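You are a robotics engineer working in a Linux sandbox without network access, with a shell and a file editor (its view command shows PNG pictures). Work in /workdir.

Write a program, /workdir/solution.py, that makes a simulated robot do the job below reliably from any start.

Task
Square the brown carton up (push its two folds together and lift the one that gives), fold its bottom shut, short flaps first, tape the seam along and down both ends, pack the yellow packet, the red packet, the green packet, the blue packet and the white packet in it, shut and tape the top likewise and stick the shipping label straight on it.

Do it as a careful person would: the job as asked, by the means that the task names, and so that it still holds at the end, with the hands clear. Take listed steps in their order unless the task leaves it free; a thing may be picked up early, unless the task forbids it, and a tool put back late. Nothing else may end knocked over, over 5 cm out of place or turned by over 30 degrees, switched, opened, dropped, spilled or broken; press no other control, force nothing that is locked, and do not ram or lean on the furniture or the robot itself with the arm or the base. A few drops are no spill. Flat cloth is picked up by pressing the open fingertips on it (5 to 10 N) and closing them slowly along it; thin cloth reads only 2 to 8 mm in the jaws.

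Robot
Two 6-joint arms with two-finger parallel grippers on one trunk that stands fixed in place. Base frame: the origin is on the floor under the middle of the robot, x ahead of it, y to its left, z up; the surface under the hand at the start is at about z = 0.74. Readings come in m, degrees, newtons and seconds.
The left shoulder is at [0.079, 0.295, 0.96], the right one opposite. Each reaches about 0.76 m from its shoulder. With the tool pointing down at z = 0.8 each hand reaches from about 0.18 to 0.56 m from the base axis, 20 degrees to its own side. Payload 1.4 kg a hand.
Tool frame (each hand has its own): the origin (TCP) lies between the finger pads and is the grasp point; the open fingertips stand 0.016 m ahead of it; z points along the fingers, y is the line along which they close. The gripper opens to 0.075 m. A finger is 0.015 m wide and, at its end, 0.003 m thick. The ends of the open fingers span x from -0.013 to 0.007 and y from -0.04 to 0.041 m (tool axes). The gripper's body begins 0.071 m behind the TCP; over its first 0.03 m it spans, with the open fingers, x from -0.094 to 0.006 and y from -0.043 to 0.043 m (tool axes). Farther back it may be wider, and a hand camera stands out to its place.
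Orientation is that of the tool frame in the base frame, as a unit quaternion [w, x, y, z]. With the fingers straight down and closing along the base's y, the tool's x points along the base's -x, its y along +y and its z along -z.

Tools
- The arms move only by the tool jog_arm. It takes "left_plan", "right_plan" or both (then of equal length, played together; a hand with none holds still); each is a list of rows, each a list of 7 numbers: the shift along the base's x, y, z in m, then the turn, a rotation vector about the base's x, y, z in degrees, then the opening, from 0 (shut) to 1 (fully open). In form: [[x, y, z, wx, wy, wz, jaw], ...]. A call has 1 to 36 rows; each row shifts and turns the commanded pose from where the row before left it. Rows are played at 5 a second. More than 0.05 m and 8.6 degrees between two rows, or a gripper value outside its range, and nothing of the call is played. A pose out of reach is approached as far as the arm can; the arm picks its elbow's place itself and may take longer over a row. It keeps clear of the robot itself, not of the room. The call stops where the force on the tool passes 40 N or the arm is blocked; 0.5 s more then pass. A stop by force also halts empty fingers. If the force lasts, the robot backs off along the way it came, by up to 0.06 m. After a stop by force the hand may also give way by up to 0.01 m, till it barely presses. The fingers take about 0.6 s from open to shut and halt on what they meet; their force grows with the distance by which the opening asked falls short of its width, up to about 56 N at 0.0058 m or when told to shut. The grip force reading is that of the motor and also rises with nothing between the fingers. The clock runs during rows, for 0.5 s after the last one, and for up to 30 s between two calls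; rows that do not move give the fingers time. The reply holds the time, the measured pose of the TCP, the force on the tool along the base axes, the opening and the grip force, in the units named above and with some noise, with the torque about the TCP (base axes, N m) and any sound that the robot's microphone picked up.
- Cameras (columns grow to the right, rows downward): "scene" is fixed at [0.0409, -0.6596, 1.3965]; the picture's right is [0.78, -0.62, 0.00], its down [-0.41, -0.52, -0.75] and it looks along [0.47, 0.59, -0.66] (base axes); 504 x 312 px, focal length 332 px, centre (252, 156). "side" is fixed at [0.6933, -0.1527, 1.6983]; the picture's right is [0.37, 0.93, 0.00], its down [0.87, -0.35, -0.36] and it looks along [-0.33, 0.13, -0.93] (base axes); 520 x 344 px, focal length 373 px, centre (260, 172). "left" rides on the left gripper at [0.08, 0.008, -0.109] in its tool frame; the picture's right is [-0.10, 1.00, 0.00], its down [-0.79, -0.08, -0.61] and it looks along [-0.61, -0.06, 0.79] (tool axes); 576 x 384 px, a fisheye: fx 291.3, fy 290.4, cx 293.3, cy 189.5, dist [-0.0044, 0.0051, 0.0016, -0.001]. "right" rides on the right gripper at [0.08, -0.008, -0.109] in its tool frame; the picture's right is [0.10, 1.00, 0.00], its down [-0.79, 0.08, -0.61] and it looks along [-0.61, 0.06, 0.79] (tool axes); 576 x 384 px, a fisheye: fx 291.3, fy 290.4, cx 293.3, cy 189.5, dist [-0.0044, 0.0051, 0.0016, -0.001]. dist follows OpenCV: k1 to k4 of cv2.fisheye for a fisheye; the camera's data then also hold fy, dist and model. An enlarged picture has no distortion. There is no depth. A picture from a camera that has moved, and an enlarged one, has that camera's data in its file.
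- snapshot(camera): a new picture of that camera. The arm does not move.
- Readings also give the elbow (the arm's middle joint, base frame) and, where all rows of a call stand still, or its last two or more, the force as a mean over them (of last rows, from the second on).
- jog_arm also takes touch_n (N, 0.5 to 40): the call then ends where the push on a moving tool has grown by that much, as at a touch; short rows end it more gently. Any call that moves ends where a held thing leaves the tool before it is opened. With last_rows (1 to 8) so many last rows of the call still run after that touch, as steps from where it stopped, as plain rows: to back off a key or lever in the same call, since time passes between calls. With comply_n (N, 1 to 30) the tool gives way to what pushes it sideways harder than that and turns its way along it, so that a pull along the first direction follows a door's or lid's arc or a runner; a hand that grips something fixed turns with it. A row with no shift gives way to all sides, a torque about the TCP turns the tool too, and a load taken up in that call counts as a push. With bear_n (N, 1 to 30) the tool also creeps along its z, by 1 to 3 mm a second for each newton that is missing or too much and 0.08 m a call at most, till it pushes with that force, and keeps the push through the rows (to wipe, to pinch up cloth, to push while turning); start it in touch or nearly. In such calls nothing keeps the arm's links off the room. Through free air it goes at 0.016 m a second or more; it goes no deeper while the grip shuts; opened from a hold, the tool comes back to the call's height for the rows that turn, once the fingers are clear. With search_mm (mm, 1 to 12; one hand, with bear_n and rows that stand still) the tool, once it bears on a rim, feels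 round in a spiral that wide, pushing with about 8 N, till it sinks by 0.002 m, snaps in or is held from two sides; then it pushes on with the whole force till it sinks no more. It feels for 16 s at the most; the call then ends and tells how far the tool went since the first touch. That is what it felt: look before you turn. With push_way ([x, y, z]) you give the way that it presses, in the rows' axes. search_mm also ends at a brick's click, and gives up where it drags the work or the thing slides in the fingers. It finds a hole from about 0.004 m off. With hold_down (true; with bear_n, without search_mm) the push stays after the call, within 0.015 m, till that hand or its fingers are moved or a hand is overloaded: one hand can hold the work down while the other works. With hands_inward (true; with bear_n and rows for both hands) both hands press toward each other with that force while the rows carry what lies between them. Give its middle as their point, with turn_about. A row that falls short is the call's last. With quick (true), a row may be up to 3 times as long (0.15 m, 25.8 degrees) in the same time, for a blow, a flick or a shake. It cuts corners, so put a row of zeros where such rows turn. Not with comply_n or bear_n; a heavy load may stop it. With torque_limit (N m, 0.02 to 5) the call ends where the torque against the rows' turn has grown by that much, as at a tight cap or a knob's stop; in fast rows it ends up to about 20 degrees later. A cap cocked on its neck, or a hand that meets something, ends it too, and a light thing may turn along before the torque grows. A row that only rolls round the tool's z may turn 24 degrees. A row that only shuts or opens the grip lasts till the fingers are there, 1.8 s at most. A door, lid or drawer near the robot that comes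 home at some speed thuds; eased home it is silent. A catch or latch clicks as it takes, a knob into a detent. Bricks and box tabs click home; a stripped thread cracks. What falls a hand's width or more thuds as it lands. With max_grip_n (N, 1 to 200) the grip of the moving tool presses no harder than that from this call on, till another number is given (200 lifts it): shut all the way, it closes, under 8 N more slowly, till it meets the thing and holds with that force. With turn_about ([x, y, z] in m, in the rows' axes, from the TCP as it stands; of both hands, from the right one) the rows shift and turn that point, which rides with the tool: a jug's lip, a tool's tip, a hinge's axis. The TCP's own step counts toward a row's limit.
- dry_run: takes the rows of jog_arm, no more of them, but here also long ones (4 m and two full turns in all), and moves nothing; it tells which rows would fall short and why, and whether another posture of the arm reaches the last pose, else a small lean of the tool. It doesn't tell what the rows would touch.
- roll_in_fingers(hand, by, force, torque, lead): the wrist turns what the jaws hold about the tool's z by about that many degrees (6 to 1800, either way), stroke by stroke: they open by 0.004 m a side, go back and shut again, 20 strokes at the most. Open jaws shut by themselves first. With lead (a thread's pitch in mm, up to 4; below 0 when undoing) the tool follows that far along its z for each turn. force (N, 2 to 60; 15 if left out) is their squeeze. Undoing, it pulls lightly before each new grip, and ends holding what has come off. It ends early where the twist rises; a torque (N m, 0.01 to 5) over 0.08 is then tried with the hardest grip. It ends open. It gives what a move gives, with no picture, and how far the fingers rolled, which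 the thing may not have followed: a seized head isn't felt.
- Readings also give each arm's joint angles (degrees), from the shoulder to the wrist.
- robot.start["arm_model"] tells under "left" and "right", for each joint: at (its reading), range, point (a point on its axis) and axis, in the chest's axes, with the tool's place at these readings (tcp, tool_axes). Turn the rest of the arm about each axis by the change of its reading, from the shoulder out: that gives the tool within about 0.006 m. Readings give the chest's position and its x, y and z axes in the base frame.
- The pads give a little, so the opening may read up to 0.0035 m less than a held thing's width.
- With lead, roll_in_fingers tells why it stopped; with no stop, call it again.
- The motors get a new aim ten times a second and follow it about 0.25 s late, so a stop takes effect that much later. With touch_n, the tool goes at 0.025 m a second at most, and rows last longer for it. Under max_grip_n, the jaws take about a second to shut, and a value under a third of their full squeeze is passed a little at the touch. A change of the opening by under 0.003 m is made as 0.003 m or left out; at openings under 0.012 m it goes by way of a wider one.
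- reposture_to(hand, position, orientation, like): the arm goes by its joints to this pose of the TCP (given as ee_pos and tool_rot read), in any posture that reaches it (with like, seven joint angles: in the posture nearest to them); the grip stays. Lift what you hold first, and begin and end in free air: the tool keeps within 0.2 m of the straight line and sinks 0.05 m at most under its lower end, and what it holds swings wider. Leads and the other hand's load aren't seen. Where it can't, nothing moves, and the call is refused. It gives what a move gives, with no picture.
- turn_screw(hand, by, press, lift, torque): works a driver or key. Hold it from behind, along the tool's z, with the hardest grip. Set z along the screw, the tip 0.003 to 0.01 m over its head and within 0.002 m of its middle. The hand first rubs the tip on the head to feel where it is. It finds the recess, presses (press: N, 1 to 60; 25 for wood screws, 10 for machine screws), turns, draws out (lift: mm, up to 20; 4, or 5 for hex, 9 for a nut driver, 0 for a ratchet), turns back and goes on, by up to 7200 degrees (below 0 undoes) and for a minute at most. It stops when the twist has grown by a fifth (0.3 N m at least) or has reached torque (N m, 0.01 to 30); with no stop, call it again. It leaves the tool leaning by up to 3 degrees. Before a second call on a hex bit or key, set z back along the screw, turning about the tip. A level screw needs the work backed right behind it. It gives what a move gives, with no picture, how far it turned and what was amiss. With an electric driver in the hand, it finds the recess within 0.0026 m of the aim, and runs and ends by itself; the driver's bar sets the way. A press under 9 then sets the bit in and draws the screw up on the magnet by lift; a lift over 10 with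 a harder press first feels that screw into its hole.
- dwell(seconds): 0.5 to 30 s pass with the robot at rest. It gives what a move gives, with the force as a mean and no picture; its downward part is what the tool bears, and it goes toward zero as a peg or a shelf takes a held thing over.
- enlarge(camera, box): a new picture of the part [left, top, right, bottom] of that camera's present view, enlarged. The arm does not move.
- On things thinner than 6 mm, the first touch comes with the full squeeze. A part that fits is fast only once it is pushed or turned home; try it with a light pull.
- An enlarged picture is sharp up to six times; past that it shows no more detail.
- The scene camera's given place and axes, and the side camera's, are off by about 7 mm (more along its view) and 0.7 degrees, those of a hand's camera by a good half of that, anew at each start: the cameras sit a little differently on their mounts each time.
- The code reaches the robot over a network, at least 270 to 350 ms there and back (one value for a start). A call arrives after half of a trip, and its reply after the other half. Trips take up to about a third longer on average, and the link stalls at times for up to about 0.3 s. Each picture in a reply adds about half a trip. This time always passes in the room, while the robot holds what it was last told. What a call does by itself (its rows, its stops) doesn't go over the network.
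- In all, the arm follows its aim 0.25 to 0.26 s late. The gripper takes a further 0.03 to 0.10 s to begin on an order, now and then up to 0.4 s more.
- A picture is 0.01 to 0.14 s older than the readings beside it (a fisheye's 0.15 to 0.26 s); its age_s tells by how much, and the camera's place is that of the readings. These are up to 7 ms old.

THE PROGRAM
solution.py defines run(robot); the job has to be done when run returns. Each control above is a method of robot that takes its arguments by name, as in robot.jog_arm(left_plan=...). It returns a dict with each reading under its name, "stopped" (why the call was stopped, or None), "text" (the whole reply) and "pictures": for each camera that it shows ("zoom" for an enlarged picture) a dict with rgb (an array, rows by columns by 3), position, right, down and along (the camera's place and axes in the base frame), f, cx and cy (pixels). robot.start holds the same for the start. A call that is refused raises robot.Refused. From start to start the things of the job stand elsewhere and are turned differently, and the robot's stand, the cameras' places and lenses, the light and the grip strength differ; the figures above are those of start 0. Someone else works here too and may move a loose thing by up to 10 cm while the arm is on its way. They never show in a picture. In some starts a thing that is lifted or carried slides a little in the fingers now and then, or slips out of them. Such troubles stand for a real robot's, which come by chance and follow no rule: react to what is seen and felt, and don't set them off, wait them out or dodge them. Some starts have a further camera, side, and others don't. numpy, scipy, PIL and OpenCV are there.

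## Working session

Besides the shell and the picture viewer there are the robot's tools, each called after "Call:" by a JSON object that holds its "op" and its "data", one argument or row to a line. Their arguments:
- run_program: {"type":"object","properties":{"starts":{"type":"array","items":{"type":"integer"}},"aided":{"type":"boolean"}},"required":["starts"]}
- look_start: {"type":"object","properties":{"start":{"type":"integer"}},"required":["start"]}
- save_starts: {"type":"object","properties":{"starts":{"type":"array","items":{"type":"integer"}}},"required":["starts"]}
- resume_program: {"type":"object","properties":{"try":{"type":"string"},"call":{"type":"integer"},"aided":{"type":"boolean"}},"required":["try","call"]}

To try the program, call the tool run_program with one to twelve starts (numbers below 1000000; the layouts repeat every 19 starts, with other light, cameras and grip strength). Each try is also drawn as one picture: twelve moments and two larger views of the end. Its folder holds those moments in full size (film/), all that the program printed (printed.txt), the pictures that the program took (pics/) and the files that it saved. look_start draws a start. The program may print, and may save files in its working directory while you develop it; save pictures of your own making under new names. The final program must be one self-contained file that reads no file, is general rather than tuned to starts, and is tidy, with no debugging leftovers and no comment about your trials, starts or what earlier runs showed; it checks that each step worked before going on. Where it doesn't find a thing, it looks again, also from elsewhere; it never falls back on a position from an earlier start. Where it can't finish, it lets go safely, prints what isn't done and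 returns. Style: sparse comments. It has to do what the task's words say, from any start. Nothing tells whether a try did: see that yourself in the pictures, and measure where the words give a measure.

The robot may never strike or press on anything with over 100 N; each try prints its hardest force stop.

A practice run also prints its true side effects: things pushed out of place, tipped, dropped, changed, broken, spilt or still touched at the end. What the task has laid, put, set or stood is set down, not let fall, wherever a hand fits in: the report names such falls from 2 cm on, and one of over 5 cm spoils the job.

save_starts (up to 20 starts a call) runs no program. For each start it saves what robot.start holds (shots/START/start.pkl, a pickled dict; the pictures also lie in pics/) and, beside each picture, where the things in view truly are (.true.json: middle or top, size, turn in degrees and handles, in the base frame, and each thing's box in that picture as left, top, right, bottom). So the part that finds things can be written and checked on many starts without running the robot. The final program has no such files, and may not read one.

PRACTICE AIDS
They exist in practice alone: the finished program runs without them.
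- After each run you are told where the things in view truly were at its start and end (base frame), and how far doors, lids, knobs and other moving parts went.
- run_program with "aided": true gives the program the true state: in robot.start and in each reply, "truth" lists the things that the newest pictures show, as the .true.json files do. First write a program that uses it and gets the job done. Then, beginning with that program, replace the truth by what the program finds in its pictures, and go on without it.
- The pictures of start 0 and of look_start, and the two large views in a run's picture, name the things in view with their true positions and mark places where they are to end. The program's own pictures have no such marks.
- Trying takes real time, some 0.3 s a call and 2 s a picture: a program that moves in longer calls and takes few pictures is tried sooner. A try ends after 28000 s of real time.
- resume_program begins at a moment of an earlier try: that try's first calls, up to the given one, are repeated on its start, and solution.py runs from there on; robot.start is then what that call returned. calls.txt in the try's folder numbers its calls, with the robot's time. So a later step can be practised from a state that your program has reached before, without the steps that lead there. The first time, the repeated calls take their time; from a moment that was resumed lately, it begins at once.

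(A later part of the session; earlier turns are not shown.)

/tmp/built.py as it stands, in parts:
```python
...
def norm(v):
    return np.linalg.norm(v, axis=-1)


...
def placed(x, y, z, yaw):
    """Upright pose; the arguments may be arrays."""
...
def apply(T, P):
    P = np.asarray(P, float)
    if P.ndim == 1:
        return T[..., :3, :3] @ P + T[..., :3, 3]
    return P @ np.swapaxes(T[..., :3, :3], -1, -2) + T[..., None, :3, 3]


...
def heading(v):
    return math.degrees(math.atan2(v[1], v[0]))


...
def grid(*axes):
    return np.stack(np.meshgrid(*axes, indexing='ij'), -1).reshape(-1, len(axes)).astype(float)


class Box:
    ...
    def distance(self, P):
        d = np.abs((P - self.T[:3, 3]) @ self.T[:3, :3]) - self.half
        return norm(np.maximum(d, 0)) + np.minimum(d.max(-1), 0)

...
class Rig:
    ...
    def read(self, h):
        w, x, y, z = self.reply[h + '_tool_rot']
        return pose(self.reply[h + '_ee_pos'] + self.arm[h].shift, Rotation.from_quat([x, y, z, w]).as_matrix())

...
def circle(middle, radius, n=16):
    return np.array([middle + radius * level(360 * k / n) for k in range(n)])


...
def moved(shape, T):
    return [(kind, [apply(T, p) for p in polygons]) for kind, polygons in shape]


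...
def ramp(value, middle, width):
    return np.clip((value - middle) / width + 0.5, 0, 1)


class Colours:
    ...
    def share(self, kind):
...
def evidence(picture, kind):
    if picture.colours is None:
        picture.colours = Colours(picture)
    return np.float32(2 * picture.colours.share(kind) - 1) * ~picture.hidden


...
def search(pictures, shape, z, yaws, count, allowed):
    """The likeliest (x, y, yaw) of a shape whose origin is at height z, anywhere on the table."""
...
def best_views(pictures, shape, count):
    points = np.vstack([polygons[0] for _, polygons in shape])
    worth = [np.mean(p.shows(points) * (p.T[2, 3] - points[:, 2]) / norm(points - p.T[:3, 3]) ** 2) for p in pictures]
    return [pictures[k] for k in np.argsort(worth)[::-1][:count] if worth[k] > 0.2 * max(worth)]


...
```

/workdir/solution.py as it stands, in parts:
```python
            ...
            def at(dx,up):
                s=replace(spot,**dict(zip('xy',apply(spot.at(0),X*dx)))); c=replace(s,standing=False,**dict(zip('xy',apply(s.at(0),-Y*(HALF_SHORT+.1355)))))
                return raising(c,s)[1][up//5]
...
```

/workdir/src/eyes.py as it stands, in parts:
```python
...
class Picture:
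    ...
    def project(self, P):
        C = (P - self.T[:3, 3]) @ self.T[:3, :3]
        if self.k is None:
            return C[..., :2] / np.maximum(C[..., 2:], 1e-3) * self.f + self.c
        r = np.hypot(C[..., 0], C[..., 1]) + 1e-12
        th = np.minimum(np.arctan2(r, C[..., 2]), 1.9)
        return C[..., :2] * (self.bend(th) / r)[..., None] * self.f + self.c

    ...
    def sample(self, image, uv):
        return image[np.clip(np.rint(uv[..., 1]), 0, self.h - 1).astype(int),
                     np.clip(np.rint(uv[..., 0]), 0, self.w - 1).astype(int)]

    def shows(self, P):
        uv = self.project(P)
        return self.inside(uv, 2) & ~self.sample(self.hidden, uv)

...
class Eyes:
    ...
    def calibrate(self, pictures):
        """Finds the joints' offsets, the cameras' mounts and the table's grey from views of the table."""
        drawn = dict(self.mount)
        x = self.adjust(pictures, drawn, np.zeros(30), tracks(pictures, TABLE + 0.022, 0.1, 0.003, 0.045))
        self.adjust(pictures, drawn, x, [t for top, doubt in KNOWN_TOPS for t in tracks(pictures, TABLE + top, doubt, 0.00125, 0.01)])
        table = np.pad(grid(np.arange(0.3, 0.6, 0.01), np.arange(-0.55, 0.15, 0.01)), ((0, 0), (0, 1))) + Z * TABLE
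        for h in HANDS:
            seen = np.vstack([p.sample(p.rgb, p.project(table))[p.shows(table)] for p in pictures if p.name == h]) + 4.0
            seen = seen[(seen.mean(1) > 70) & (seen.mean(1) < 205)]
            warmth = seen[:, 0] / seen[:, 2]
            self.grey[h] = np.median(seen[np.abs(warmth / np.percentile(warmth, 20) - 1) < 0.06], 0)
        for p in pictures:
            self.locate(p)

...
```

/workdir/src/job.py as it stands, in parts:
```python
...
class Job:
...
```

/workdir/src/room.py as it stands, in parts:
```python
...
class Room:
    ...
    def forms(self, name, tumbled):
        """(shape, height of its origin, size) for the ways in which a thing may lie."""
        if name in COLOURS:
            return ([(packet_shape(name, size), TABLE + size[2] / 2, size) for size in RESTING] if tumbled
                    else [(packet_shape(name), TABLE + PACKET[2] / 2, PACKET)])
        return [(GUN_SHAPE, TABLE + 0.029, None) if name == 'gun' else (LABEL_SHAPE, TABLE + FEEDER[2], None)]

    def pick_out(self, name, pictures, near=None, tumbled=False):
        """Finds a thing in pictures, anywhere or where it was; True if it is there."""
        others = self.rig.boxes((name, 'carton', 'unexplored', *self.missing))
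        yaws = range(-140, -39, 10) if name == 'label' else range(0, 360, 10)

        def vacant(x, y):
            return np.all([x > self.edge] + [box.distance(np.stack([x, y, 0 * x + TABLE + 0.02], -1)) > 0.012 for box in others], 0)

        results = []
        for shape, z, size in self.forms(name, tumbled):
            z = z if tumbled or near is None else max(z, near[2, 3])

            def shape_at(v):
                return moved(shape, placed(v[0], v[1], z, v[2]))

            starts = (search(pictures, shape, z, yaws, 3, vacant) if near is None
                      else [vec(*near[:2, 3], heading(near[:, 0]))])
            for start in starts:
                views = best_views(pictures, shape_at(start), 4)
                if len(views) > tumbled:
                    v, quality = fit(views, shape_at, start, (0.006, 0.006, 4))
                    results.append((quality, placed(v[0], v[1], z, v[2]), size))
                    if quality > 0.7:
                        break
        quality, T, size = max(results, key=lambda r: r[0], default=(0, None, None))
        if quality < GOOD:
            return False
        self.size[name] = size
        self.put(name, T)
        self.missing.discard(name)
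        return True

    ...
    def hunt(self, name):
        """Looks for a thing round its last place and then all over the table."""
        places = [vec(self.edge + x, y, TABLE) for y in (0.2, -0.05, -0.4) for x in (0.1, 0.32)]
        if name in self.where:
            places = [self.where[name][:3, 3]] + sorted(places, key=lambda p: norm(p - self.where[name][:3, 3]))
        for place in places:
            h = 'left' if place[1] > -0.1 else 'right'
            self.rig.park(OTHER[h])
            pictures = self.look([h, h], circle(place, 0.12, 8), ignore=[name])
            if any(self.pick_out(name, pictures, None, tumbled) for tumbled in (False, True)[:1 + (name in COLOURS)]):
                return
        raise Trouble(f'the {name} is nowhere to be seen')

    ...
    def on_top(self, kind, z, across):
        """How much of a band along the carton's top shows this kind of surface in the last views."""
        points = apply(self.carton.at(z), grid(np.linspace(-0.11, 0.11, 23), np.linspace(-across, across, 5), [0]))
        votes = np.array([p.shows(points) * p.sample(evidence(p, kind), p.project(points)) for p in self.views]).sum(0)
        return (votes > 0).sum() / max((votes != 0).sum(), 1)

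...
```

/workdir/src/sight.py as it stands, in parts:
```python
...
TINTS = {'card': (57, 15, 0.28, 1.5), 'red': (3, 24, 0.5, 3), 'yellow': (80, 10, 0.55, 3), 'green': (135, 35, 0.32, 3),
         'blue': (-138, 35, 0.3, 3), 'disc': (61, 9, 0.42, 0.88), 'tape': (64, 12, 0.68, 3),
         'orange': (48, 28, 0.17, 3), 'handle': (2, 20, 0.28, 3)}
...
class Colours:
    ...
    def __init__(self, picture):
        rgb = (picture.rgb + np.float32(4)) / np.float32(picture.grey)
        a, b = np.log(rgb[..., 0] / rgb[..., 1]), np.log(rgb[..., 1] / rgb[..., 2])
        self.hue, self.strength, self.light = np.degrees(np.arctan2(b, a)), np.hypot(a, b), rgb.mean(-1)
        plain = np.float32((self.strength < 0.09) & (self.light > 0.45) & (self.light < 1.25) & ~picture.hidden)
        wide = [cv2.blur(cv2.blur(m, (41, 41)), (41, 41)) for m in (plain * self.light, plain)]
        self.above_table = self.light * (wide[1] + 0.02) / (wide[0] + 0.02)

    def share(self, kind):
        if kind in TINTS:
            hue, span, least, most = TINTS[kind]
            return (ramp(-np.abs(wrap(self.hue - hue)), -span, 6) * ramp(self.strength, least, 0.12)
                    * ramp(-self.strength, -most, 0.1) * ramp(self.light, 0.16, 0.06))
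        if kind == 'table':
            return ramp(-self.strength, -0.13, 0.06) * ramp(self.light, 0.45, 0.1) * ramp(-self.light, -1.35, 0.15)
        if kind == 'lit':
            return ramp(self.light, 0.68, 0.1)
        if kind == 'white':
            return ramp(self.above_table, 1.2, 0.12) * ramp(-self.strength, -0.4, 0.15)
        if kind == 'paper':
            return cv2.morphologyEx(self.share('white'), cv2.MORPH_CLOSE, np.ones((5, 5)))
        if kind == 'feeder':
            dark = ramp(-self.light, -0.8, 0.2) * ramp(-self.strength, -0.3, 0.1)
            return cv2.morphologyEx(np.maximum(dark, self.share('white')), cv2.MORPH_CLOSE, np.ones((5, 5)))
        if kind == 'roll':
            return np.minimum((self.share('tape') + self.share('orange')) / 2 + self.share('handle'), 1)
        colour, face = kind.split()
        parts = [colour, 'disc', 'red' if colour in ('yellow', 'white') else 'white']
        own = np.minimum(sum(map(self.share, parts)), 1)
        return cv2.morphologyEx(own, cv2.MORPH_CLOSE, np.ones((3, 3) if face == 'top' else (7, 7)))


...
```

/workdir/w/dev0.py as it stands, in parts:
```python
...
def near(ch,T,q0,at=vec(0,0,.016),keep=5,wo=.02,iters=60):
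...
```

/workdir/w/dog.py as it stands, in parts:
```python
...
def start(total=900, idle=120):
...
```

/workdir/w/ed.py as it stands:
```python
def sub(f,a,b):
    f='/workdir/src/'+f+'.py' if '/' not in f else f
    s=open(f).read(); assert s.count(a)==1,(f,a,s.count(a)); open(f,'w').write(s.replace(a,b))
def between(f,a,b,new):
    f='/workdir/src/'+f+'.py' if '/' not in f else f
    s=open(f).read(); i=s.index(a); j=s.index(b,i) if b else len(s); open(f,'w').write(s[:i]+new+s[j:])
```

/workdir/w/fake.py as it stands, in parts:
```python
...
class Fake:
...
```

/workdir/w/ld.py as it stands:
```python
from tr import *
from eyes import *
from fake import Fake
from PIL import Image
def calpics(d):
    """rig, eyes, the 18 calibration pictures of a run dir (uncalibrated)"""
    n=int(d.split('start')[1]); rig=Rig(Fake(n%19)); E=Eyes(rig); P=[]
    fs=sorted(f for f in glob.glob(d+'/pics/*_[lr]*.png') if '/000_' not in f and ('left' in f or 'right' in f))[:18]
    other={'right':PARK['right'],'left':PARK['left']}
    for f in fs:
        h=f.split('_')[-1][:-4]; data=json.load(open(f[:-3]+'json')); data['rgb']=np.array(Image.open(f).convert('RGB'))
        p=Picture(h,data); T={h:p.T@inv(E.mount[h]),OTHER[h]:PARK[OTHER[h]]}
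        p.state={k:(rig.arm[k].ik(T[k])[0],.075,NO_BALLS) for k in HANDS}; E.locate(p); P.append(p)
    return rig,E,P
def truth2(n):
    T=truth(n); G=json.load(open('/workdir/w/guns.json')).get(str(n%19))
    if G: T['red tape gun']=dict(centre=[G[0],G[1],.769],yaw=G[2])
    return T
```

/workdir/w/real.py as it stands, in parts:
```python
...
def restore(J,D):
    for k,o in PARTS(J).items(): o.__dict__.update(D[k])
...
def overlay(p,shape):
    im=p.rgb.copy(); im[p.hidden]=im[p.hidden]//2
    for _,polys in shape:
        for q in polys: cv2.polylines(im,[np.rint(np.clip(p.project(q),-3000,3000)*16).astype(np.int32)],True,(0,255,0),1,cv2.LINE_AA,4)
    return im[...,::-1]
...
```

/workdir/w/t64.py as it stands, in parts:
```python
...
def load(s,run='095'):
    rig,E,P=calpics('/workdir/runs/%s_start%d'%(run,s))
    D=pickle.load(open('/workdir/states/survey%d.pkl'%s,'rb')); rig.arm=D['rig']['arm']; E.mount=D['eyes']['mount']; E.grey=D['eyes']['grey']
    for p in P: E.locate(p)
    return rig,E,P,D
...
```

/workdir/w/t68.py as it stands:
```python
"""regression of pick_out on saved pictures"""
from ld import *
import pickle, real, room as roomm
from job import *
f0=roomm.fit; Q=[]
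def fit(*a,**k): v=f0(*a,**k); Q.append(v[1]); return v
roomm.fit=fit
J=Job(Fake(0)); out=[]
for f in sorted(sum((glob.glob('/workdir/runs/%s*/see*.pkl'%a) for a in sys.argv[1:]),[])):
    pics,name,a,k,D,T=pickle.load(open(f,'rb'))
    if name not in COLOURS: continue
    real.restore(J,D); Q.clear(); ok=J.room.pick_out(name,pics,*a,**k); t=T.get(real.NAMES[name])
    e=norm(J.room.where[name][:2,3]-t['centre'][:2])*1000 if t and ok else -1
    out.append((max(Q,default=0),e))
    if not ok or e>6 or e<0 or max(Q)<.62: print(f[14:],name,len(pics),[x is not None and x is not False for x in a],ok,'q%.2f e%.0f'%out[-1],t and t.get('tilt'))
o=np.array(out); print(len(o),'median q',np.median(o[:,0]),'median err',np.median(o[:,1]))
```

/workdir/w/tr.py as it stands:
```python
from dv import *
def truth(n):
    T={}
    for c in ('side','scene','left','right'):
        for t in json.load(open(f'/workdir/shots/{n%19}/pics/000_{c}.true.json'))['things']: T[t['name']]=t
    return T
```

```bash
cd /workdir/w; cat > t102.py <<'EOF'
"""t102 run/seeN ... : overlay truth on the saved pictures, with the evidence map"""
from ld import *
import pickle, real
from job import *
J=Job(Fake(0)); rows=[]
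for f in sys.argv[1:]:
    pics,name,a,k,D,T=pickle.load(open('/workdir/runs/%s.pkl'%f,'rb'))
    real.restore(J,D); R=J.room; t=T.get(real.NAMES[name]) or truth2(int(real.re.search(r'start(\d+)',f)[1])%19)[real.NAMES[name]]; P=placed(*t['centre'],t['yaw']); sh=moved(R.forms(name,False)[0][0],P)
    v,q=fit(pics,lambda v:moved(R.forms(name,False)[0][0],placed(v[0],v[1],P[2,3],v[2])),[*P[:2,3],t['yaw']],(.006,.006,4)); print(f,t['centre'],t.get('tilt'),'fit from truth',np.round(v,3),'q%.2f'%q,R.eyes.grey)
    for p in pics[-2:]:
        e=evidence(p,sh[0][0]); rows.append(np.hstack([real.overlay(p,sh),np.dstack([np.uint8(127+127*e)]*3)]))
rows+=[0*rows[0]]*(len(rows)%2)
cv2.imwrite('/tmp/a.jpg',cv2.resize(np.vstack([np.hstack(rows[k:k+2]) for k in range(0,len(rows),2)]),None,fx=.75,fy=.75,interpolation=cv2.INTER_AREA))
EOF
python3 t102.py 098_start11/see150 098_start11/see43 098_start15/see116; cd ..; ./lc 098_start15 '== step 2' 40 150 | grep -v "^ t"
```

```text
098_start11/see150 [0.384, -0.022, 0.766] 2 fit from truth [  0.386  -0.021 159.058] q0.42 {'left': array([72. , 79. , 83.5]), 'right': array([114., 120., 123.])}
098_start11/see43 [0.59, 0.187, 0.815] 0 fit from truth [  0.561   0.195 -51.124] q0.01 {'left': array([77., 81., 85.]), 'right': array([117., 123., 126.])}
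098_start15/see116 [0.297, -0.18, 0.767] 178 fit from truth [   0.298   -0.179 -178.325] q0.18 {'left': array([137., 147., 148.]), 'right': array([151., 154., 147.])}
== step 2 making room call 56 t142
 #59 see yellow True [ 0.262 -0.025] err[0 0 0] dyaw-0.4
 #68 see green True [ 0.399 -0.003] err[-1 1 0] dyaw-1.0
 #77 see white True [ 0.514 -0.175] err[-3 2 0] dyaw-0.2
!! TROUBLE making room : stopped in row 7 (left hand): the held thing left the tool; the commanded pose is now the measured one ['make_room:52', 'clea
 #89 fit True q0.89 (0.329 -0.318 -90 sh87 L e0 n0 f0) err[-1 -1 1] dyaw0.5 tilt0 bW=178
 #94 see white False 
 #94 see white True [ 0.602 -0.17 ] err[-3 -1 0] dyaw-0.3 tilt180
 #97 see white False 
 #101 see white False 
 #101 see white False 
 #101 see white True [ 0.605 -0.169] err[0 0 0] dyaw-0.8 tilt180
 #112 see white False 
 #116 see white False 
 #116 see white False 
 #116 see white False 
 #116 see white False 
!! TROUBLE making room : the white is not where it was ['make_room:52', 'clear_away:131', 'move:107', 'pick:61', 'check:169'] call 116
 #124 fit True q0.70 (0.332 -0.314 -90 sh87 L e0 n0 f0) err[3 3 1] dyaw-0.3 tilt0 bW=178
 #129 see white False 
 #129 see white True [ 0.301 -0.177] err[ 4 3 -10] dyaw-0.3 tilt178
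 #132 see white False 
 #136 see white False 
 #136 see white False 
 #136 see white False 
 #136 see white True [0.254 0.09 ] err[-43 270 -10] dyaw19.3 tilt178
!! TROUBLE making room : the white packet has moved ['make_room:52', 'clear_away:131', 'move:107', 'pick:62', 'require:26'] call 136
 #144 fit True q0.71 (0.332 -0.316 -90 sh87 L e0 n0 f0) err[3 1 1] dyaw0.2 tilt0 bW=178
STOPPED at step 2
```

View /tmp/a.jpg

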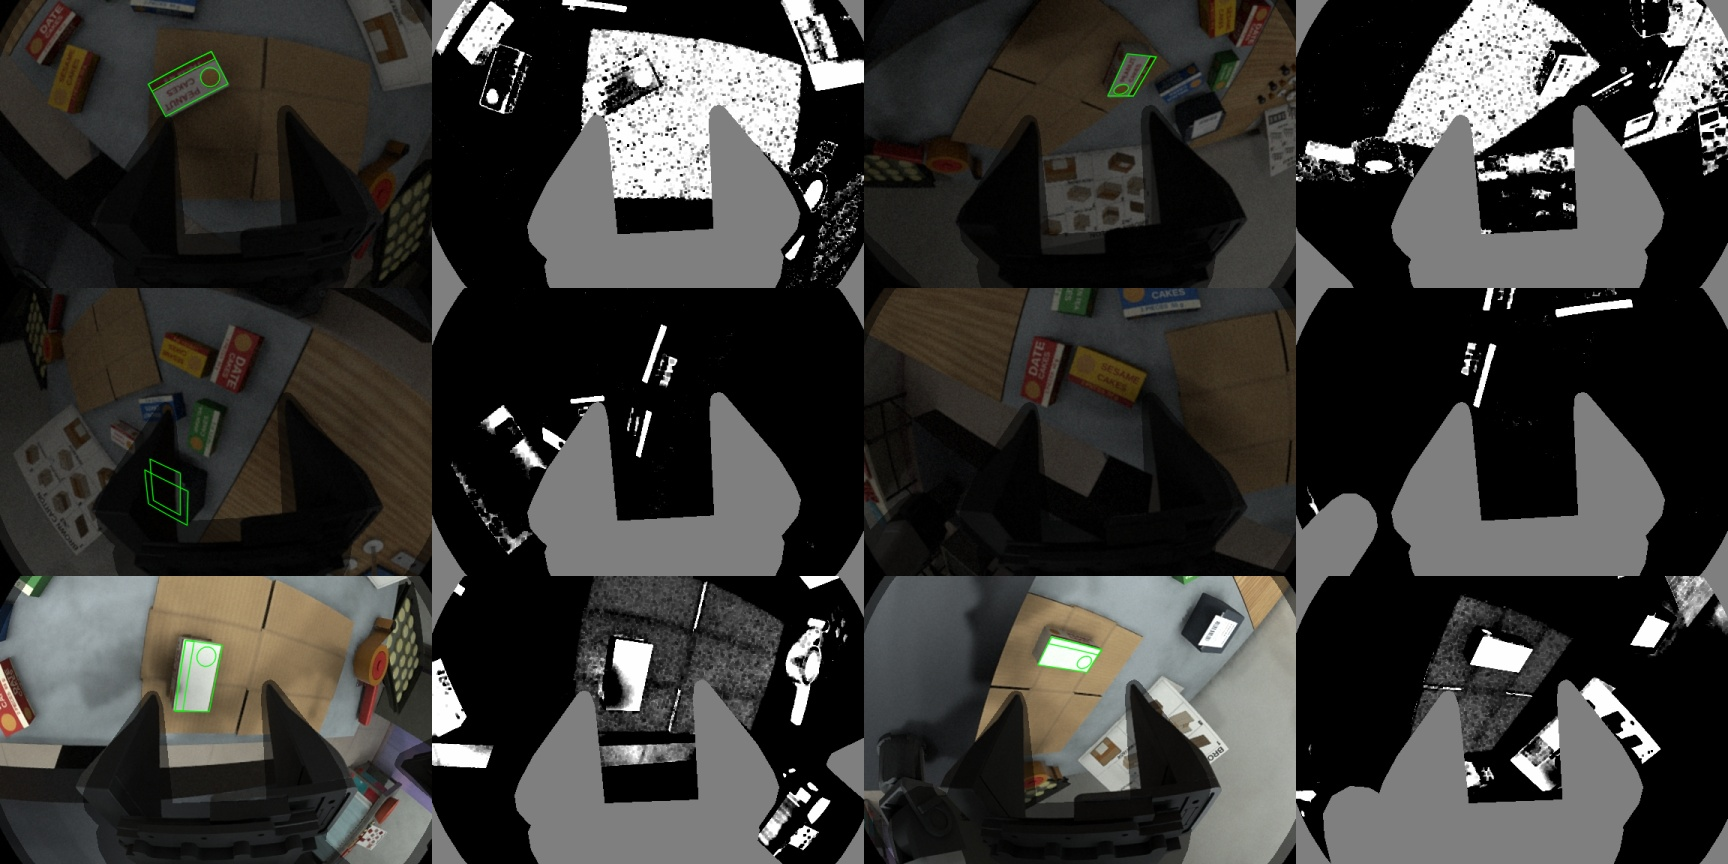

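```bash
cd /workdir; sed -n 76,164p src/sight.py; cat w/t64.py | head -30
```

```text
    def masks(self, shape):
        return [paint(np.zeros_like(self.known), self.picture, polygons, self.lo) for _, polygons in shape]

    def score(self, shape):
        return sum(np.vdot(mask, m) for mask, m in zip(self.masks(shape), self.maps))

    def tally(self, shape):
        """For each layer: evidence and pixels along the inside of its outline, and along the outside."""
        out = []
        for mask, m in zip(self.masks(shape), self.maps):
            outside = cv2.dilate(mask, np.ones((13, 13))) - cv2.dilate(mask, np.ones((3, 3)))
            inside = cv2.erode(mask, np.ones((3, 3))) - cv2.erode(mask, np.ones((13, 13)))
            out.append([np.vdot(zone, values) for zone in (inside, outside) for values in (m, self.known)])
        return np.array(out)


def fit(pictures, shape_at, start, steps, unknown=()):
    """The numbers near start for which shape_at(numbers) fits the pictures best, and how well (-1 to 1)."""
    start, steps = np.array(start, float), np.array(steps, float)
    windows = [Window(p, shape_at(start), 3 * steps[0], unknown) for p in pictures]
    x = np.zeros(len(start))

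    def cost(x):
        shape = shape_at(start + x * steps)
        return 3 * x @ x - sum(w.score(shape) for w in windows)

    for size in (1, -0.3):
        simplex = x + size * np.vstack([0 * x, np.eye(len(x))])
        x = minimize(cost, x, method='Nelder-Mead',
                     options=dict(initial_simplex=simplex, xatol=0.03, fatol=1e9, maxfev=50 * len(x))).x
    tally = sum(w.tally(shape_at(start + x * steps)) for w in windows)
    inside, outside = tally[:, 0] / (tally[:, 1] + 30), tally[:, 2] / (tally[:, 3] + 30)
    return start + x * steps, float(np.mean(inside - outside) / 2)


SEARCH_CORNER, SEARCH_SHAPE, SEARCH_RES = vec(0.06, -0.82, 0), (220, 332), 0.004


def fused(pictures, kind, z):
    """The evidence of all pictures, laid on the level at height z."""
    total, count = np.zeros(SEARCH_SHAPE, np.float32), np.full(SEARCH_SHAPE, 0.3, np.float32)
    for p in pictures:
        flat, seen = p.from_above(evidence(p, kind), SEARCH_CORNER + Z * z, SEARCH_SHAPE, SEARCH_RES)
        cells = SEARCH_CORNER[:2] + np.moveaxis(np.indices(SEARCH_SHAPE), 0, -1) * SEARCH_RES
        weight = seen * np.clip(2 - 0.8 * norm(cells - p.T[:2, 3]) / max(p.T[2, 3] - z, 0.01), 0, 1)
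        total += flat * weight
        count += weight
    return total / count


def search(pictures, shape, z, yaws, count, allowed):
    """The likeliest (x, y, yaw) of a shape whose origin is at height z, anywhere on the table."""
    half = int(max(norm(np.vstack(polygons)[:, :2]).max() for _, polygons in shape) / SEARCH_RES) + 5
    maps, scores = [fused(pictures, kind, z + polygons[0][:, 2].mean()) for kind, polygons in shape], []
    for yaw in yaws:
        scores.append(0)
        for (_, polygons), m in zip(moved(shape, placed(0, 0, 0, yaw)), maps):
            mask = np.zeros((2 * half + 1,) * 2, np.float32)
            for p in polygons:
                cv2.fillPoly(mask, [np.rint((p[:, 1::-1] / SEARCH_RES + half) * 16).astype(np.int32)], 1, shift=4)
            ring = cv2.dilate(mask, np.ones((7, 7))) - mask
            scores[-1] += cv2.filter2D(m, -1, mask / mask.sum() - 0.5 * ring / ring.sum(), borderType=cv2.BORDER_CONSTANT)
    cells = SEARCH_CORNER[:2, None, None] + np.indices(SEARCH_SHAPE) * SEARCH_RES
    scores, found = np.where(allowed(*cells), scores, -9), []
    for _ in range(count):
        k, r, c = np.unravel_index(scores.argmax(), scores.shape)
        found.append(vec(*SEARCH_CORNER[:2] + vec(r, c) * SEARCH_RES, yaws[k]))
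        scores[:, max(r - 10, 0):r + 10, max(c - 10, 0):c + 10] = -9
    return found


def leaflet_among(pictures, places):
    """The pose at which the leaning sheet is most plainly lighter inside its rim than outside."""
    rims = [apply(places @ LEAFLET_SLOPE, traced(rectangle(-d, 0.297 + d, -0.21 - d, 0.21 + d, 0), 6)) for d in (-0.012, 0.012)]
    score = np.zeros(len(places))
    for p in pictures:
        if p.shows(rims[0].mean(0)).mean() > 0.2:
            light = np.where(p.hidden, np.nan, np.log(cv2.blur(p.rgb[..., 0], (3, 3)) + np.float32(8)))
            inner, outer = map(p.project, rims)
            step = np.clip(p.sample(light, inner) - p.sample(light, outer), -0.15, 0.15)
            score += np.nansum(step * (p.inside(inner) & p.inside(outer)), -1)
    return places[score.argmax()]


def best_views(pictures, shape, count):
    points = np.vstack([polygons[0] for _, polygons in shape])
    worth = [np.mean(p.shows(points) * (p.T[2, 3] - points[:, 2]) / norm(points - p.T[:3, 3]) ** 2) for p in pictures]
    return [pictures[k] for k in np.argsort(worth)[::-1][:count] if worth[k] > 0.2 * max(worth)]
from ld import *
import pickle, real
from job import *
def load(s,run='095'):
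    rig,E,P=calpics('/workdir/runs/%s_start%d'%(run,s))
    D=pickle.load(open('/workdir/states/survey%d.pkl'%s,'rb')); rig.arm=D['rig']['arm']; E.mount=D['eyes']['mount']; E.grey=D['eyes']['grey']
    for p in P: E.locate(p)
    return rig,E,P,D
if __name__=='__main__':
    rows=[]
    for s in (3,4,0,7):
        rig,E,P,D=load(s); row=[]
        for k in (2,11,15,16):
            p=P[k]; row+=[np.vstack([p.rgb[...,::-1],np.repeat(((evidence(p,'paper')+1)*127).astype(np.uint8)[...,None],3,2)])]
        rows.append(np.hstack(row))
    cv2.imwrite('/workdir/m.png',cv2.resize(np.vstack([np.hstack(rows[:2]),np.hstack(rows[2:])]),None,fx=.42,fy=.42,interpolation=cv2.INTER_AREA))
```

```bash
cd /workdir/w; cat > t104.py <<'EOF'
from t64 import *
def samples(P,pts):
    out=[]
    for p in P:
        ok=p.shows(pts)&(norm(pts-p.T[:3,3])<.45)
        if ok.any(): out.append(p.sample(cv2.blur(p.rgb,(3,3)),p.project(pts))[ok]+4.)
    return np.vstack(out) if out else np.ones((1,3))
def hs(s,g):
    s=s/g; a,b=np.log(s[:,0]/s[:,1]),np.log(s[:,1]/s[:,2]); h=np.degrees(np.arctan2(b,a)); st=np.hypot(a,b)
    return '%2.0f %.2f-%.2f L%.2f'%(np.median(h),*np.percentile(st,(15,85)),np.median(s.mean(1)))
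for run,ss in(('095',(1,3,4,6,8,9,10)),('098',(0,2,7,11,12,13,14,15,16,17,18))):
  for s in ss:
    rig,E,P,D=load(s,run); T=truth2(s); c=D['room']['carton']; line='%2d'%s
    for h in HANDS:
        Q=[p for p in P if p.name==h]
        table=np.pad(grid(np.arange(0.3,0.6,0.01),np.arange(-0.55,0.15,0.01)),((0,0),(0,1)))+Z*TABLE
        seen=np.vstack([p.sample(cv2.blur(p.rgb,(5,5)),p.project(table))[p.shows(table)] for p in Q])+4.
        b=seen.mean(1); seen=seen[(b>.55*np.median(b))&(b<min(1.6*np.median(b),240))]; w=seen[:,0]/seen[:,2]; g=np.median(seen[np.abs(w/np.percentile(w,20)-1)<.06],0)
        card=samples(Q,apply(c.at(TABLE+.012),grid(np.linspace(-.17,.17,9),np.linspace(-.11,.11,7),[0])))
        pl=lambda n:placed(*T[n+' packet']['centre'],T[n+' packet']['yaw'])
        disc=samples(Q,np.vstack([apply(pl(n),circle(vec(-.03,.006,.017),.004,5)) for n in COLOURS]))
        wh=samples(Q,apply(pl('white'),grid(np.linspace(-.01,.04,6),(-.008,.02),[.017])))
        line+=' |g%3.0f/%3.0f c %s d %s w%.2f'%(E.grey[h].mean(),g.mean(),hs(card,g),hs(disc,g),np.percentile((wh/g).mean(1),65))
    print(line,flush=True)
EOF
python3 t104.py
```

```text
 1 |g124/124 c 55 0.37-0.40 L0.95 d 62 0.62-0.71 L1.08 w1.67 |g137/137 c 54 0.37-0.39 L0.97 d 61 0.65-0.73 L1.14 w1.63
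 3 |g149/149 c 57 0.38-0.40 L0.86 d 62 0.62-0.72 L1.05 w1.50 |g136/136 c 55 0.37-0.40 L0.90 d 61 0.61-0.71 L1.04 w1.58
 4 |g172/174 c 56 0.36-0.39 L0.87 d 63 0.59-0.71 L0.98 w1.23 |g125/125 c 57 0.37-0.40 L0.93 d 63 0.68-0.72 L0.96 w1.44
 6 |g147/147 c 56 0.38-0.40 L0.90 d 61 0.61-0.71 L1.07 w1.64 |g132/132 c 55 0.38-0.40 L0.90 d 60 0.61-0.68 L1.07 w1.52
 8 |g154/155 c 57 0.37-0.39 L0.89 d 62 0.59-0.69 L1.11 w1.59 |g146/147 c 56 0.38-0.40 L0.91 d 61 0.05-0.74 L0.96 w1.48
 9 |g134/135 c 55 0.37-0.39 L0.99 d 60 0.61-0.71 L1.10 w1.67 |g141/141 c 56 0.37-0.40 L0.98 d 61 0.63-0.70 L1.13 w1.73
10 |g157/157 c 57 0.37-0.40 L0.89 d 63 0.60-0.69 L1.13 w1.56 |g139/139 c 55 0.36-0.39 L0.97 d 62 0.63-0.72 L1.19 w1.67
 0 |g156/156 c 55 0.36-0.38 L1.02 d 61 0.57-0.67 L1.21 w1.65 |g151/151 c 56 0.37-0.40 L1.00 d 62 0.61-0.68 L1.21 w1.68
 2 |g139/139 c 56 0.37-0.39 L0.98 d 61 0.61-0.71 L1.10 w1.71 |g136/136 c 54 0.37-0.40 L1.00 d 59 0.61-0.69 L1.17 w1.68
 7 |g148/149 c 57 0.36-0.38 L1.02 d 61 0.58-0.69 L1.10 w1.57 |g144/145 c 56 0.37-0.41 L0.88 d 62 0.62-0.72 L1.10 w1.67
11 |g 78/ 51 c 57 0.41-0.47 L0.93 d 62 0.67-0.81 L1.15 w1.57 |g119/122 c 55 0.38-0.40 L0.97 d 61 0.64-0.70 L1.20 w1.73
12 |g172/174 c 56 0.36-0.39 L0.93 d 63 0.56-0.68 L1.07 w1.48 |g159/159 c 57 0.36-0.39 L0.86 d 62 0.61-0.66 L1.07 w1.57
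13 |g137/138 c 55 0.37-0.39 L0.98 d 61 0.60-0.73 L1.15 w1.61 |g125/124 c 56 0.37-0.41 L0.96 d 62 0.60-0.69 L1.14 w1.59
14 |g146/146 c 56 0.36-0.38 L0.97 d 61 0.57-0.71 L1.13 w1.49 |g150/150 c 56 0.37-0.40 L0.94 d 61 0.61-0.74 L1.04 w1.66
15 |g144/144 c 54 0.38-0.39 L0.94 d 60 0.60-0.71 L1.08 w1.60 |g151/151 c 55 0.37-0.39 L0.92 d 61 0.59-0.73 L1.10 w1.68
16 |g120/120 c 56 0.36-0.40 L1.00 d 62 0.60-0.72 L1.12 w1.57 |g120/120 c 56 0.37-0.40 L0.97 d 62 0.65-0.72 L1.10 w1.64
17 |g147/148 c 56 0.36-0.40 L0.94 d 62 0.58-0.69 L1.19 w1.56 |g143/144 c 56 0.37-0.40 L0.99 d 62 0.47-0.68 L1.14 w1.68
18 |g156/156 c 57 0.38-0.39 L0.89 d 62 0.60-0.71 L1.01 w1.42 |g174/175 c 56 0.37-0.40 L0.89 d 62 0.62-0.71 L0.99 w1.46
```

```bash
cd /workdir/w; python3 - <<'EOF'
from ed import *
sub('sight',"'disc': (61, 9, 0.42, 0.88)","'disc': (61, 9, 0.52, 0.92)")
between('sight',"        plain = np.float32(","    def share(",'''        plain = np.float32((self.strength < 0.09) & (self.light > 0.45) & (self.light < 1.25) | (self.share('card') > 0.5) & (self.light > 0.7))
        wide = [cv2.blur(cv2.blur(m * ~picture.hidden, (41, 41)), (41, 41)) for m in (plain * self.light, plain)]
        around = (wide[0] + 0.02) / (wide[1] + 0.02)
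        headroom = np.float32(255 / picture.grey.mean()) / around - 1
        self.lighter = (self.light / around - 1) / np.clip(headroom / 0.4, 0.3, 1)

''')
sub('sight',"ramp(self.above_table, 1.2, 0.12) * ramp(-self.strength, -0.4, 0.15)","ramp(self.lighter, 0.2, 0.12) * ramp(-self.strength, -0.3, 0.12)")
sub('eyes',"""            seen = np.vstack([p.sample(p.rgb, p.project(table))[p.shows(table)] for p in pictures if p.name == h]) + 4.0
            seen = seen[(seen.mean(1) > 70) & (seen.mean(1) < 205)]""","""            seen = np.vstack([p.sample(cv2.blur(p.rgb, (5, 5)), p.project(table))[p.shows(table)] for p in pictures if p.name == h]) + 4.0
            seen = seen[np.abs(np.log(seen.mean(1) / np.median(seen))) < 0.45]""")
between('room','        def vacant(x, y):','        quality, T, size = max(','''        def vacant(x, y):
            free = [box.distance(np.stack([x, y, 0 * x + TABLE + 0.02], -1)) > 0.012 for box in others] + [x > self.edge]
            if tumbled and name in self.where:
                free.append(np.hypot(x - self.where[name][0, 3], y - self.where[name][1, 3]) < 0.28)
            return np.all(free, 0)

        results = []
        for shape, z, size in self.forms(name, tumbled):
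            for start in search(pictures, shape, z, yaws, 3, vacant) if near is None else [vec(*near[:2, 3], heading(near[:, 0]))]:
                def place(v):
                    return placed(v[0], v[1], z + 0.01 * (name in COLOURS and self.on_flat(*start[:2])), v[2])

                views = best_views(pictures, moved(shape, place(start)), 4)
                if len(views) > tumbled:
                    v, quality = fit(views, lambda v: moved(shape, place(v)), start, (0.006, 0.006, 4))
                    results.append((quality * (near is not None or vacant(*v[:2])), place(v), size))
                    if results[-1][0] > 0.7:
                        break
''')
sub('room','    def pick_out(self','''    def on_flat(self, x, y):
        flat = self.carton
        return flat is not None and flat.shear > 80 and bool((np.abs(apply(inv(flat.at(0)), (x, y, 0))[:2]) < (0.2, 0.13)).all())

    def pick_out(self''')
s=open('t68.py').read()
s=s.replace("    if name not in COLOURS: continue\n","    if name=='gun' and 0: continue\n    if 'start11' in f:\n        for p in pics:\n            if p.name=='left': p.grey=p.grey*51/78\n    if not a: a=(None,)\n")
open('t68.py','w').write(s)
EOF
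time (python3 t68.py 098 > /tmp/s1.txt & python3 t68.py 095 >/tmp/s2.txt; wait); cat /tmp/s1.txt /tmp/s2.txt | cut -c1-100
```

```text
098_start11/see146.pkl white 1 [True] False q0.45 e-1 2
098_start11/see150.pkl white 3 [False, True] False q0.39 e-1 2
098_start11/see43.pkl label 2 [False, False] False q0.33 e-1 0
098_start11/see47.pkl label 2 [False, False] True q0.56 e5 0
098_start11/see51.pkl label 2 [False, False] False q0.28 e-1 0
098_start11/see55.pkl label 2 [False, False] True q0.62 e4 0
098_start11/see60.pkl label 2 [False, False] False q0.34 e-1 0
098_start11/see64.pkl label 2 [False, False] False q0.16 e-1 0
098_start13/see270.pkl gun 1 [True] True q0.70 e7 0
098_start14/see43.pkl gun 1 [True] True q0.68 e7 0
098_start14/see84.pkl white 2 [False, False] True q0.62 e10 0
098_start14/see86.pkl white 1 [True] True q0.70 e9 0
098_start15/see112.pkl white 1 [True] False q0.17 e-1 178
098_start15/see132.pkl white 1 [True] False q0.14 e-1 178
098_start15/see97.pkl white 1 [True] False q0.26 e-1 180
098_start18/see76.pkl green 1 [True] True q0.70 e6 0
098_start18/see86.pkl white 1 [True] True q0.62 e7 0
098_start2/see43.pkl red 2 [False, False] True q0.53 e168 0
098_start2/see75.pkl white 1 [True] True q0.76 e9 0
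098_start7/see43.pkl gun 1 [True] True q0.67 e7 0
68 median q 0.7217538058757782 median err 2.4838182318905675
095_start10/see43.pkl label 2 [False, False] False q0.15 e-1 0
095_start10/see47.pkl label 2 [False, False] True q0.51 e15 0
095_start10/see51.pkl label 2 [False, False] False q0.25 e-1 0
095_start10/see55.pkl label 2 [False, False] True q0.74 e12 0
095_start2/see68.pkl white 1 [True] True q0.80 e23 0
095_start2/see72.pkl white 3 [False, True] False q0.00 e-1 0
095_start4/see43.pkl gun 1 [True] True q0.65 e7 0
095_start6/see76.pkl white 1 [True] True q0.66 e7 0
095_start6/see85.pkl white 1 [True] True q0.62 e2 0
095_start7/see263.pkl gun 1 [True] True q0.67 e8 0
095_start8/see510.pkl label 2 [True, False] True q0.55 e10 0
095_start9/see254.pkl red 1 [True] True q0.59 e3 0
095_start9/see269.pkl green 1 [True] True q0.71 e7 0
095_start9/see433.pkl label 2 [True, False] True q0.58 e1 0
80 median q 0.7153210639953613 median err 2.6640216174805684
real	0m13.115s
user	0m20.134s
sys	0m0.507s
```

```bash
cd /workdir/w; sed -i "s|    real.restore(J,D); R=J.room; t=T|    for p in pics:\n        if 'start11' in f and p.name=='left': p.grey=p.grey*51/78\n    real.restore(J,D); R=J.room; t=T|" t102.py; python3 t102.py 098_start11/see150 098_start2/see43 095_start10/see47 095_start9/see433 | cut -c1-110; cd ..; grep "see " runs/098_start2/log.txt | head -9;  grep "see " runs/095_start10/log.txt | head -9
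```

```text
098_start11/see150 [0.384, -0.022, 0.766] 2 fit from truth [  0.384  -0.022 159.073] q0.57 {'left': array([72.
098_start2/see43 [0.31, 0.275, 0.757] 0 fit from truth [ 0.311  0.278 36.133] q0.76 {'left': array([132., 142.
095_start10/see47 [0.709, 0.185, 0.815] 0 fit from truth [  0.695   0.181 -63.166] q0.50 {'left': array([157.,
095_start9/see433 [0.544, 0.173, 0.815] 0 fit from truth [  0.544   0.175 -99.48 ] q0.58 {'left': array([132.,
  #38 see gun True [ 0.42  -0.465] err[2 2 0] dyaw-0.2
  #38 see label True [0.599 0.168] err[-1  3  0] dyaw0.5
  #38 see green True [0.453 0.086] err[1 2 0] dyaw0.0
  #38 see blue True [0.313 0.279] err[-164   30    0] dyaw-34.4
  #38 see red False  
  #43 see red True [0.475 0.249] err[165 -26   0] dyaw32.7
  #43 see yellow True [0.305 0.133] err[0 3 0] dyaw-0.4
  #43 see white True [ 0.592 -0.061] err[-2  4  0] dyaw0.5
  #49 see gun True [ 0.419 -0.462] err[1 5 0] dyaw0.6
  #38 see gun True [ 0.509 -0.399] err[0 0 0] dyaw0.5
  #38 see label False  
  #43 see label False  
  #47 see label False  
  #51 see label False  
  #55 see label True [0.699 0.18 ] err[-10  -5   0] dyaw-1.5
  #55 see green True [0.538 0.126] err[-2  1  0] dyaw0.8
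  #55 see blue True [0.556 0.329] err[0 0 0] dyaw-0.1
  #55 see red True [0.392 0.209] err[-1 -1  0] dyaw-0.7
```

View /tmp/a.jpg

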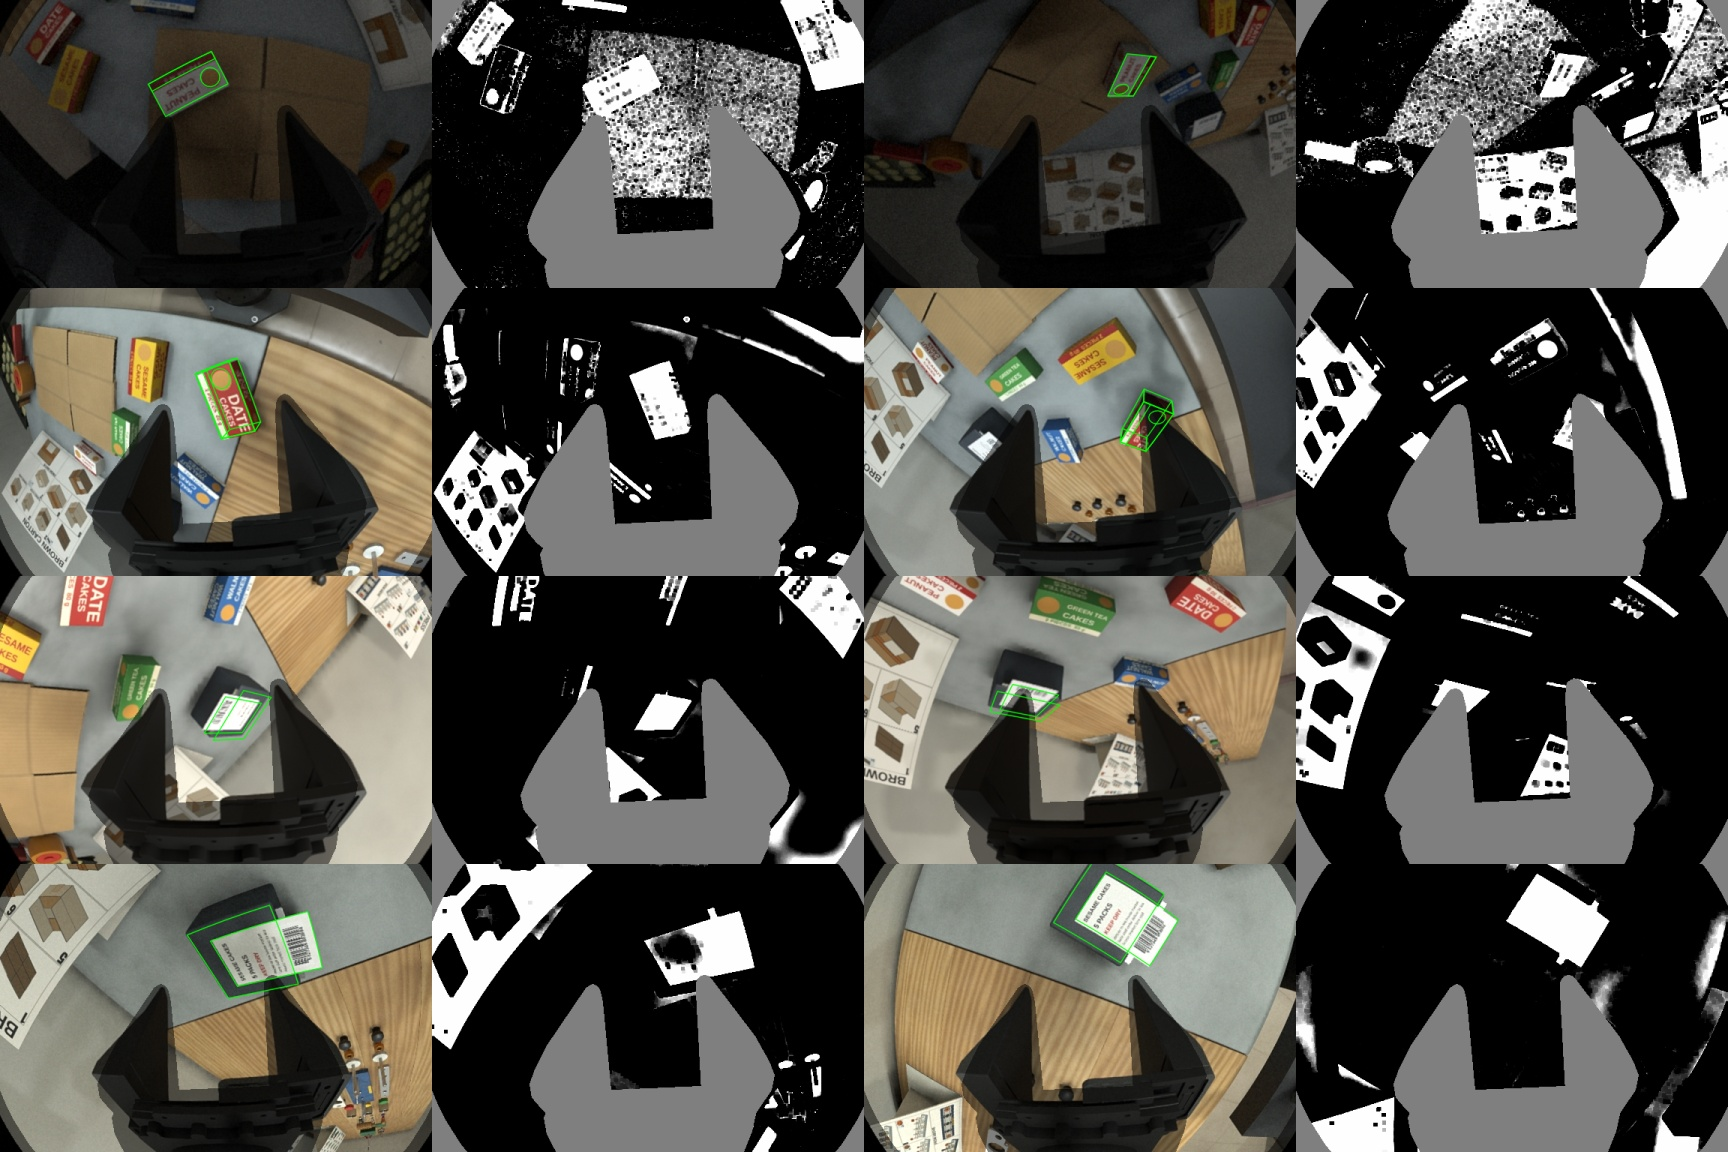

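```bash
cd /workdir/w; python3 - <<'EOF'
from ed import *
sub('sight',"        rgb = (picture.rgb + np.float32(4)) / np.float32(picture.grey)\n","""        dim = max(110 - picture.grey.mean(), 0)
        rgb = (cv2.GaussianBlur(np.float32(picture.rgb), (0, 0), 0.1 + dim / 70) + np.float32(4 + dim / 8)) / np.float32(picture.grey + dim / 8)
""")
sub('sight',"        if kind == 'lit':","        if kind == 'pale':\n            return ramp(-self.strength, -0.25, 0.1)\n        if kind == 'lit':")
sub('sight',"def best_views(",'''def votes(pictures, kind, points):
    """For each point, how far the pictures speak for this kind of surface there."""
    return sum(p.shows(points) * p.sample(evidence(p, kind), p.project(points)) for p in pictures)


def colour_of(pictures, T, size):
    points = apply(T, grid(np.linspace(-0.4, 0.4, 9), np.linspace(-0.4, 0.4, 7), [0.5]) * size)
    return max(COLOURS, key=lambda colour: votes(pictures, colour.replace('white', 'pale'), points).sum())


def best_views(''')
sub('room',"""        votes = np.array([p.shows(points) * p.sample(evidence(p, kind), p.project(points)) for p in self.views]).sum(0)
        return (votes > 0).sum() / max((votes != 0).sum(), 1)""","""        seen = votes(self.views, kind, points)
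        return (seen > 0).sum() / max((seen != 0).sum(), 1)""")
sub('room',"""                    results.append((quality * (near is not None or vacant(*v[:2])), place(v), size))
                    if results[-1][0] > 0.7:
                        break
""","""                    if (near is not None or vacant(*v[:2])) and (size is None or colour_of(views, place(v), size) == name):
                        results.append((quality, place(v), size))
                        if quality > 0.7:
                            break
""")
sub('room',"for x in (0.1, 0.32)]","for x in (0.13, 0.37)]")
EOF
(python3 t68.py 098 > /tmp/s1.txt & python3 t68.py 095 >/tmp/s2.txt; wait); cat /tmp/s1.txt /tmp/s2.txt | grep -v "True q0.[6-9]" | cut -c1-100; ls ../shots | tr '\n' ' '
```

```text
098_start11/see150.pkl white 3 [False, True] False q0.42 e-1 2
098_start11/see43.pkl label 2 [False, False] False q0.36 e-1 0
098_start11/see47.pkl label 2 [False, False] True q0.59 e5 0
098_start11/see51.pkl label 2 [False, False] False q0.28 e-1 0
098_start11/see60.pkl label 2 [False, False] False q0.34 e-1 0
098_start11/see64.pkl label 2 [False, False] False q0.16 e-1 0
098_start15/see112.pkl white 1 [True] False q0.17 e-1 178
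098_start15/see132.pkl white 1 [True] False q0.14 e-1 178
098_start15/see97.pkl white 1 [True] False q0.26 e-1 180
098_start2/see43.pkl red 2 [False, False] False q0.53 e-1 0
68 median q 0.7380212247371674 median err 2.4033835445793867
095_start10/see43.pkl label 2 [False, False] False q0.15 e-1 0
095_start10/see47.pkl label 2 [False, False] True q0.51 e15 0
095_start10/see51.pkl label 2 [False, False] False q0.25 e-1 0
095_start2/see72.pkl white 3 [False, True] False q0.00 e-1 0
095_start8/see510.pkl label 2 [True, False] True q0.55 e10 0
095_start9/see254.pkl red 1 [True] True q0.59 e3 0
095_start9/see433.pkl label 2 [True, False] True q0.58 e1 0
80 median q 0.7153210639953613 median err 2.6640216174805684
0 1 10 11 12 13 14 15 16 17 18 2 3 4 5 6 7 8 9 
```

Call:
{"op": "save_starts", "data": {
  "starts": [100,101,102,103,104,105,106,107,108,109,110,111,112,113,114,115,116,117,118,119]
}}

```text
shots/100: start.pkl, pics/000_scene.true.json, pics/000_right.true.json, pics/000_left.true.json, pics/000_side.true.json
shots/101: start.pkl, pics/000_scene.true.json, pics/000_right.true.json, pics/000_left.true.json, pics/000_side.true.json
shots/102: start.pkl, pics/000_scene.true.json, pics/000_right.true.json, pics/000_left.true.json, pics/000_side.true.json
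shots/103: start.pkl, pics/000_scene.true.json, pics/000_right.true.json, pics/000_left.true.json, pics/000_side.true.json
shots/104: start.pkl, pics/000_scene.true.json, pics/000_right.true.json, pics/000_left.true.json, pics/000_side.true.json
shots/105: start.pkl, pics/000_scene.true.json, pics/000_right.true.json, pics/000_left.true.json, pics/000_side.true.json
shots/106: start.pkl, pics/000_scene.true.json, pics/000_right.true.json, pics/000_left.true.json, pics/000_side.true.json
shots/107: start.pkl, pics/000_scene.true.json, pics/000_right.true.json, pics/000_left.true.json, pics/000_side.true.json
shots/108: start.pkl, pics/000_scene.true.json, pics/000_right.true.json, pics/000_left.true.json, pics/000_side.true.json
shots/109: start.pkl, pics/000_scene.true.json, pics/000_right.true.json, pics/000_left.true.json, pics/000_side.true.json
shots/110: start.pkl, pics/000_scene.true.json, pics/000_right.true.json, pics/000_left.true.json, pics/000_side.true.json
shots/111: start.pkl, pics/000_scene.true.json, pics/000_right.true.json, pics/000_left.true.json, pics/000_side.true.json
shots/112: start.pkl, pics/000_scene.true.json, pics/000_right.true.json, pics/000_left.true.json, pics/000_side.true.json
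shots/113: start.pkl, pics/000_scene.true.json, pics/000_right.true.json, pics/000_left.true.json, pics/000_side.true.json
shots/114: start.pkl, pics/000_scene.true.json, pics/000_right.true.json, pics/000_left.true.json, pics/000_side.true.json
shots/115: start.pkl, pics/000_scene.true.json, pics/000_right.true.json, pics/000_left.true.json, pics/000_side.true.json
shots/116: start.pkl, pics/000_scene.true.json, pics/000_right.true.json, pics/000_left.true.json, pics/000_side.true.json
shots/117: start.pkl, pics/000_scene.true.json, pics/000_right.true.json, pics/000_left.true.json, pics/000_side.true.json
shots/118: start.pkl, pics/000_scene.true.json, pics/000_right.true.json, pics/000_left.true.json, pics/000_side.true.json
shots/119: start.pkl, pics/000_scene.true.json, pics/000_right.true.json, pics/000_left.true.json, pics/000_side.true.json
```

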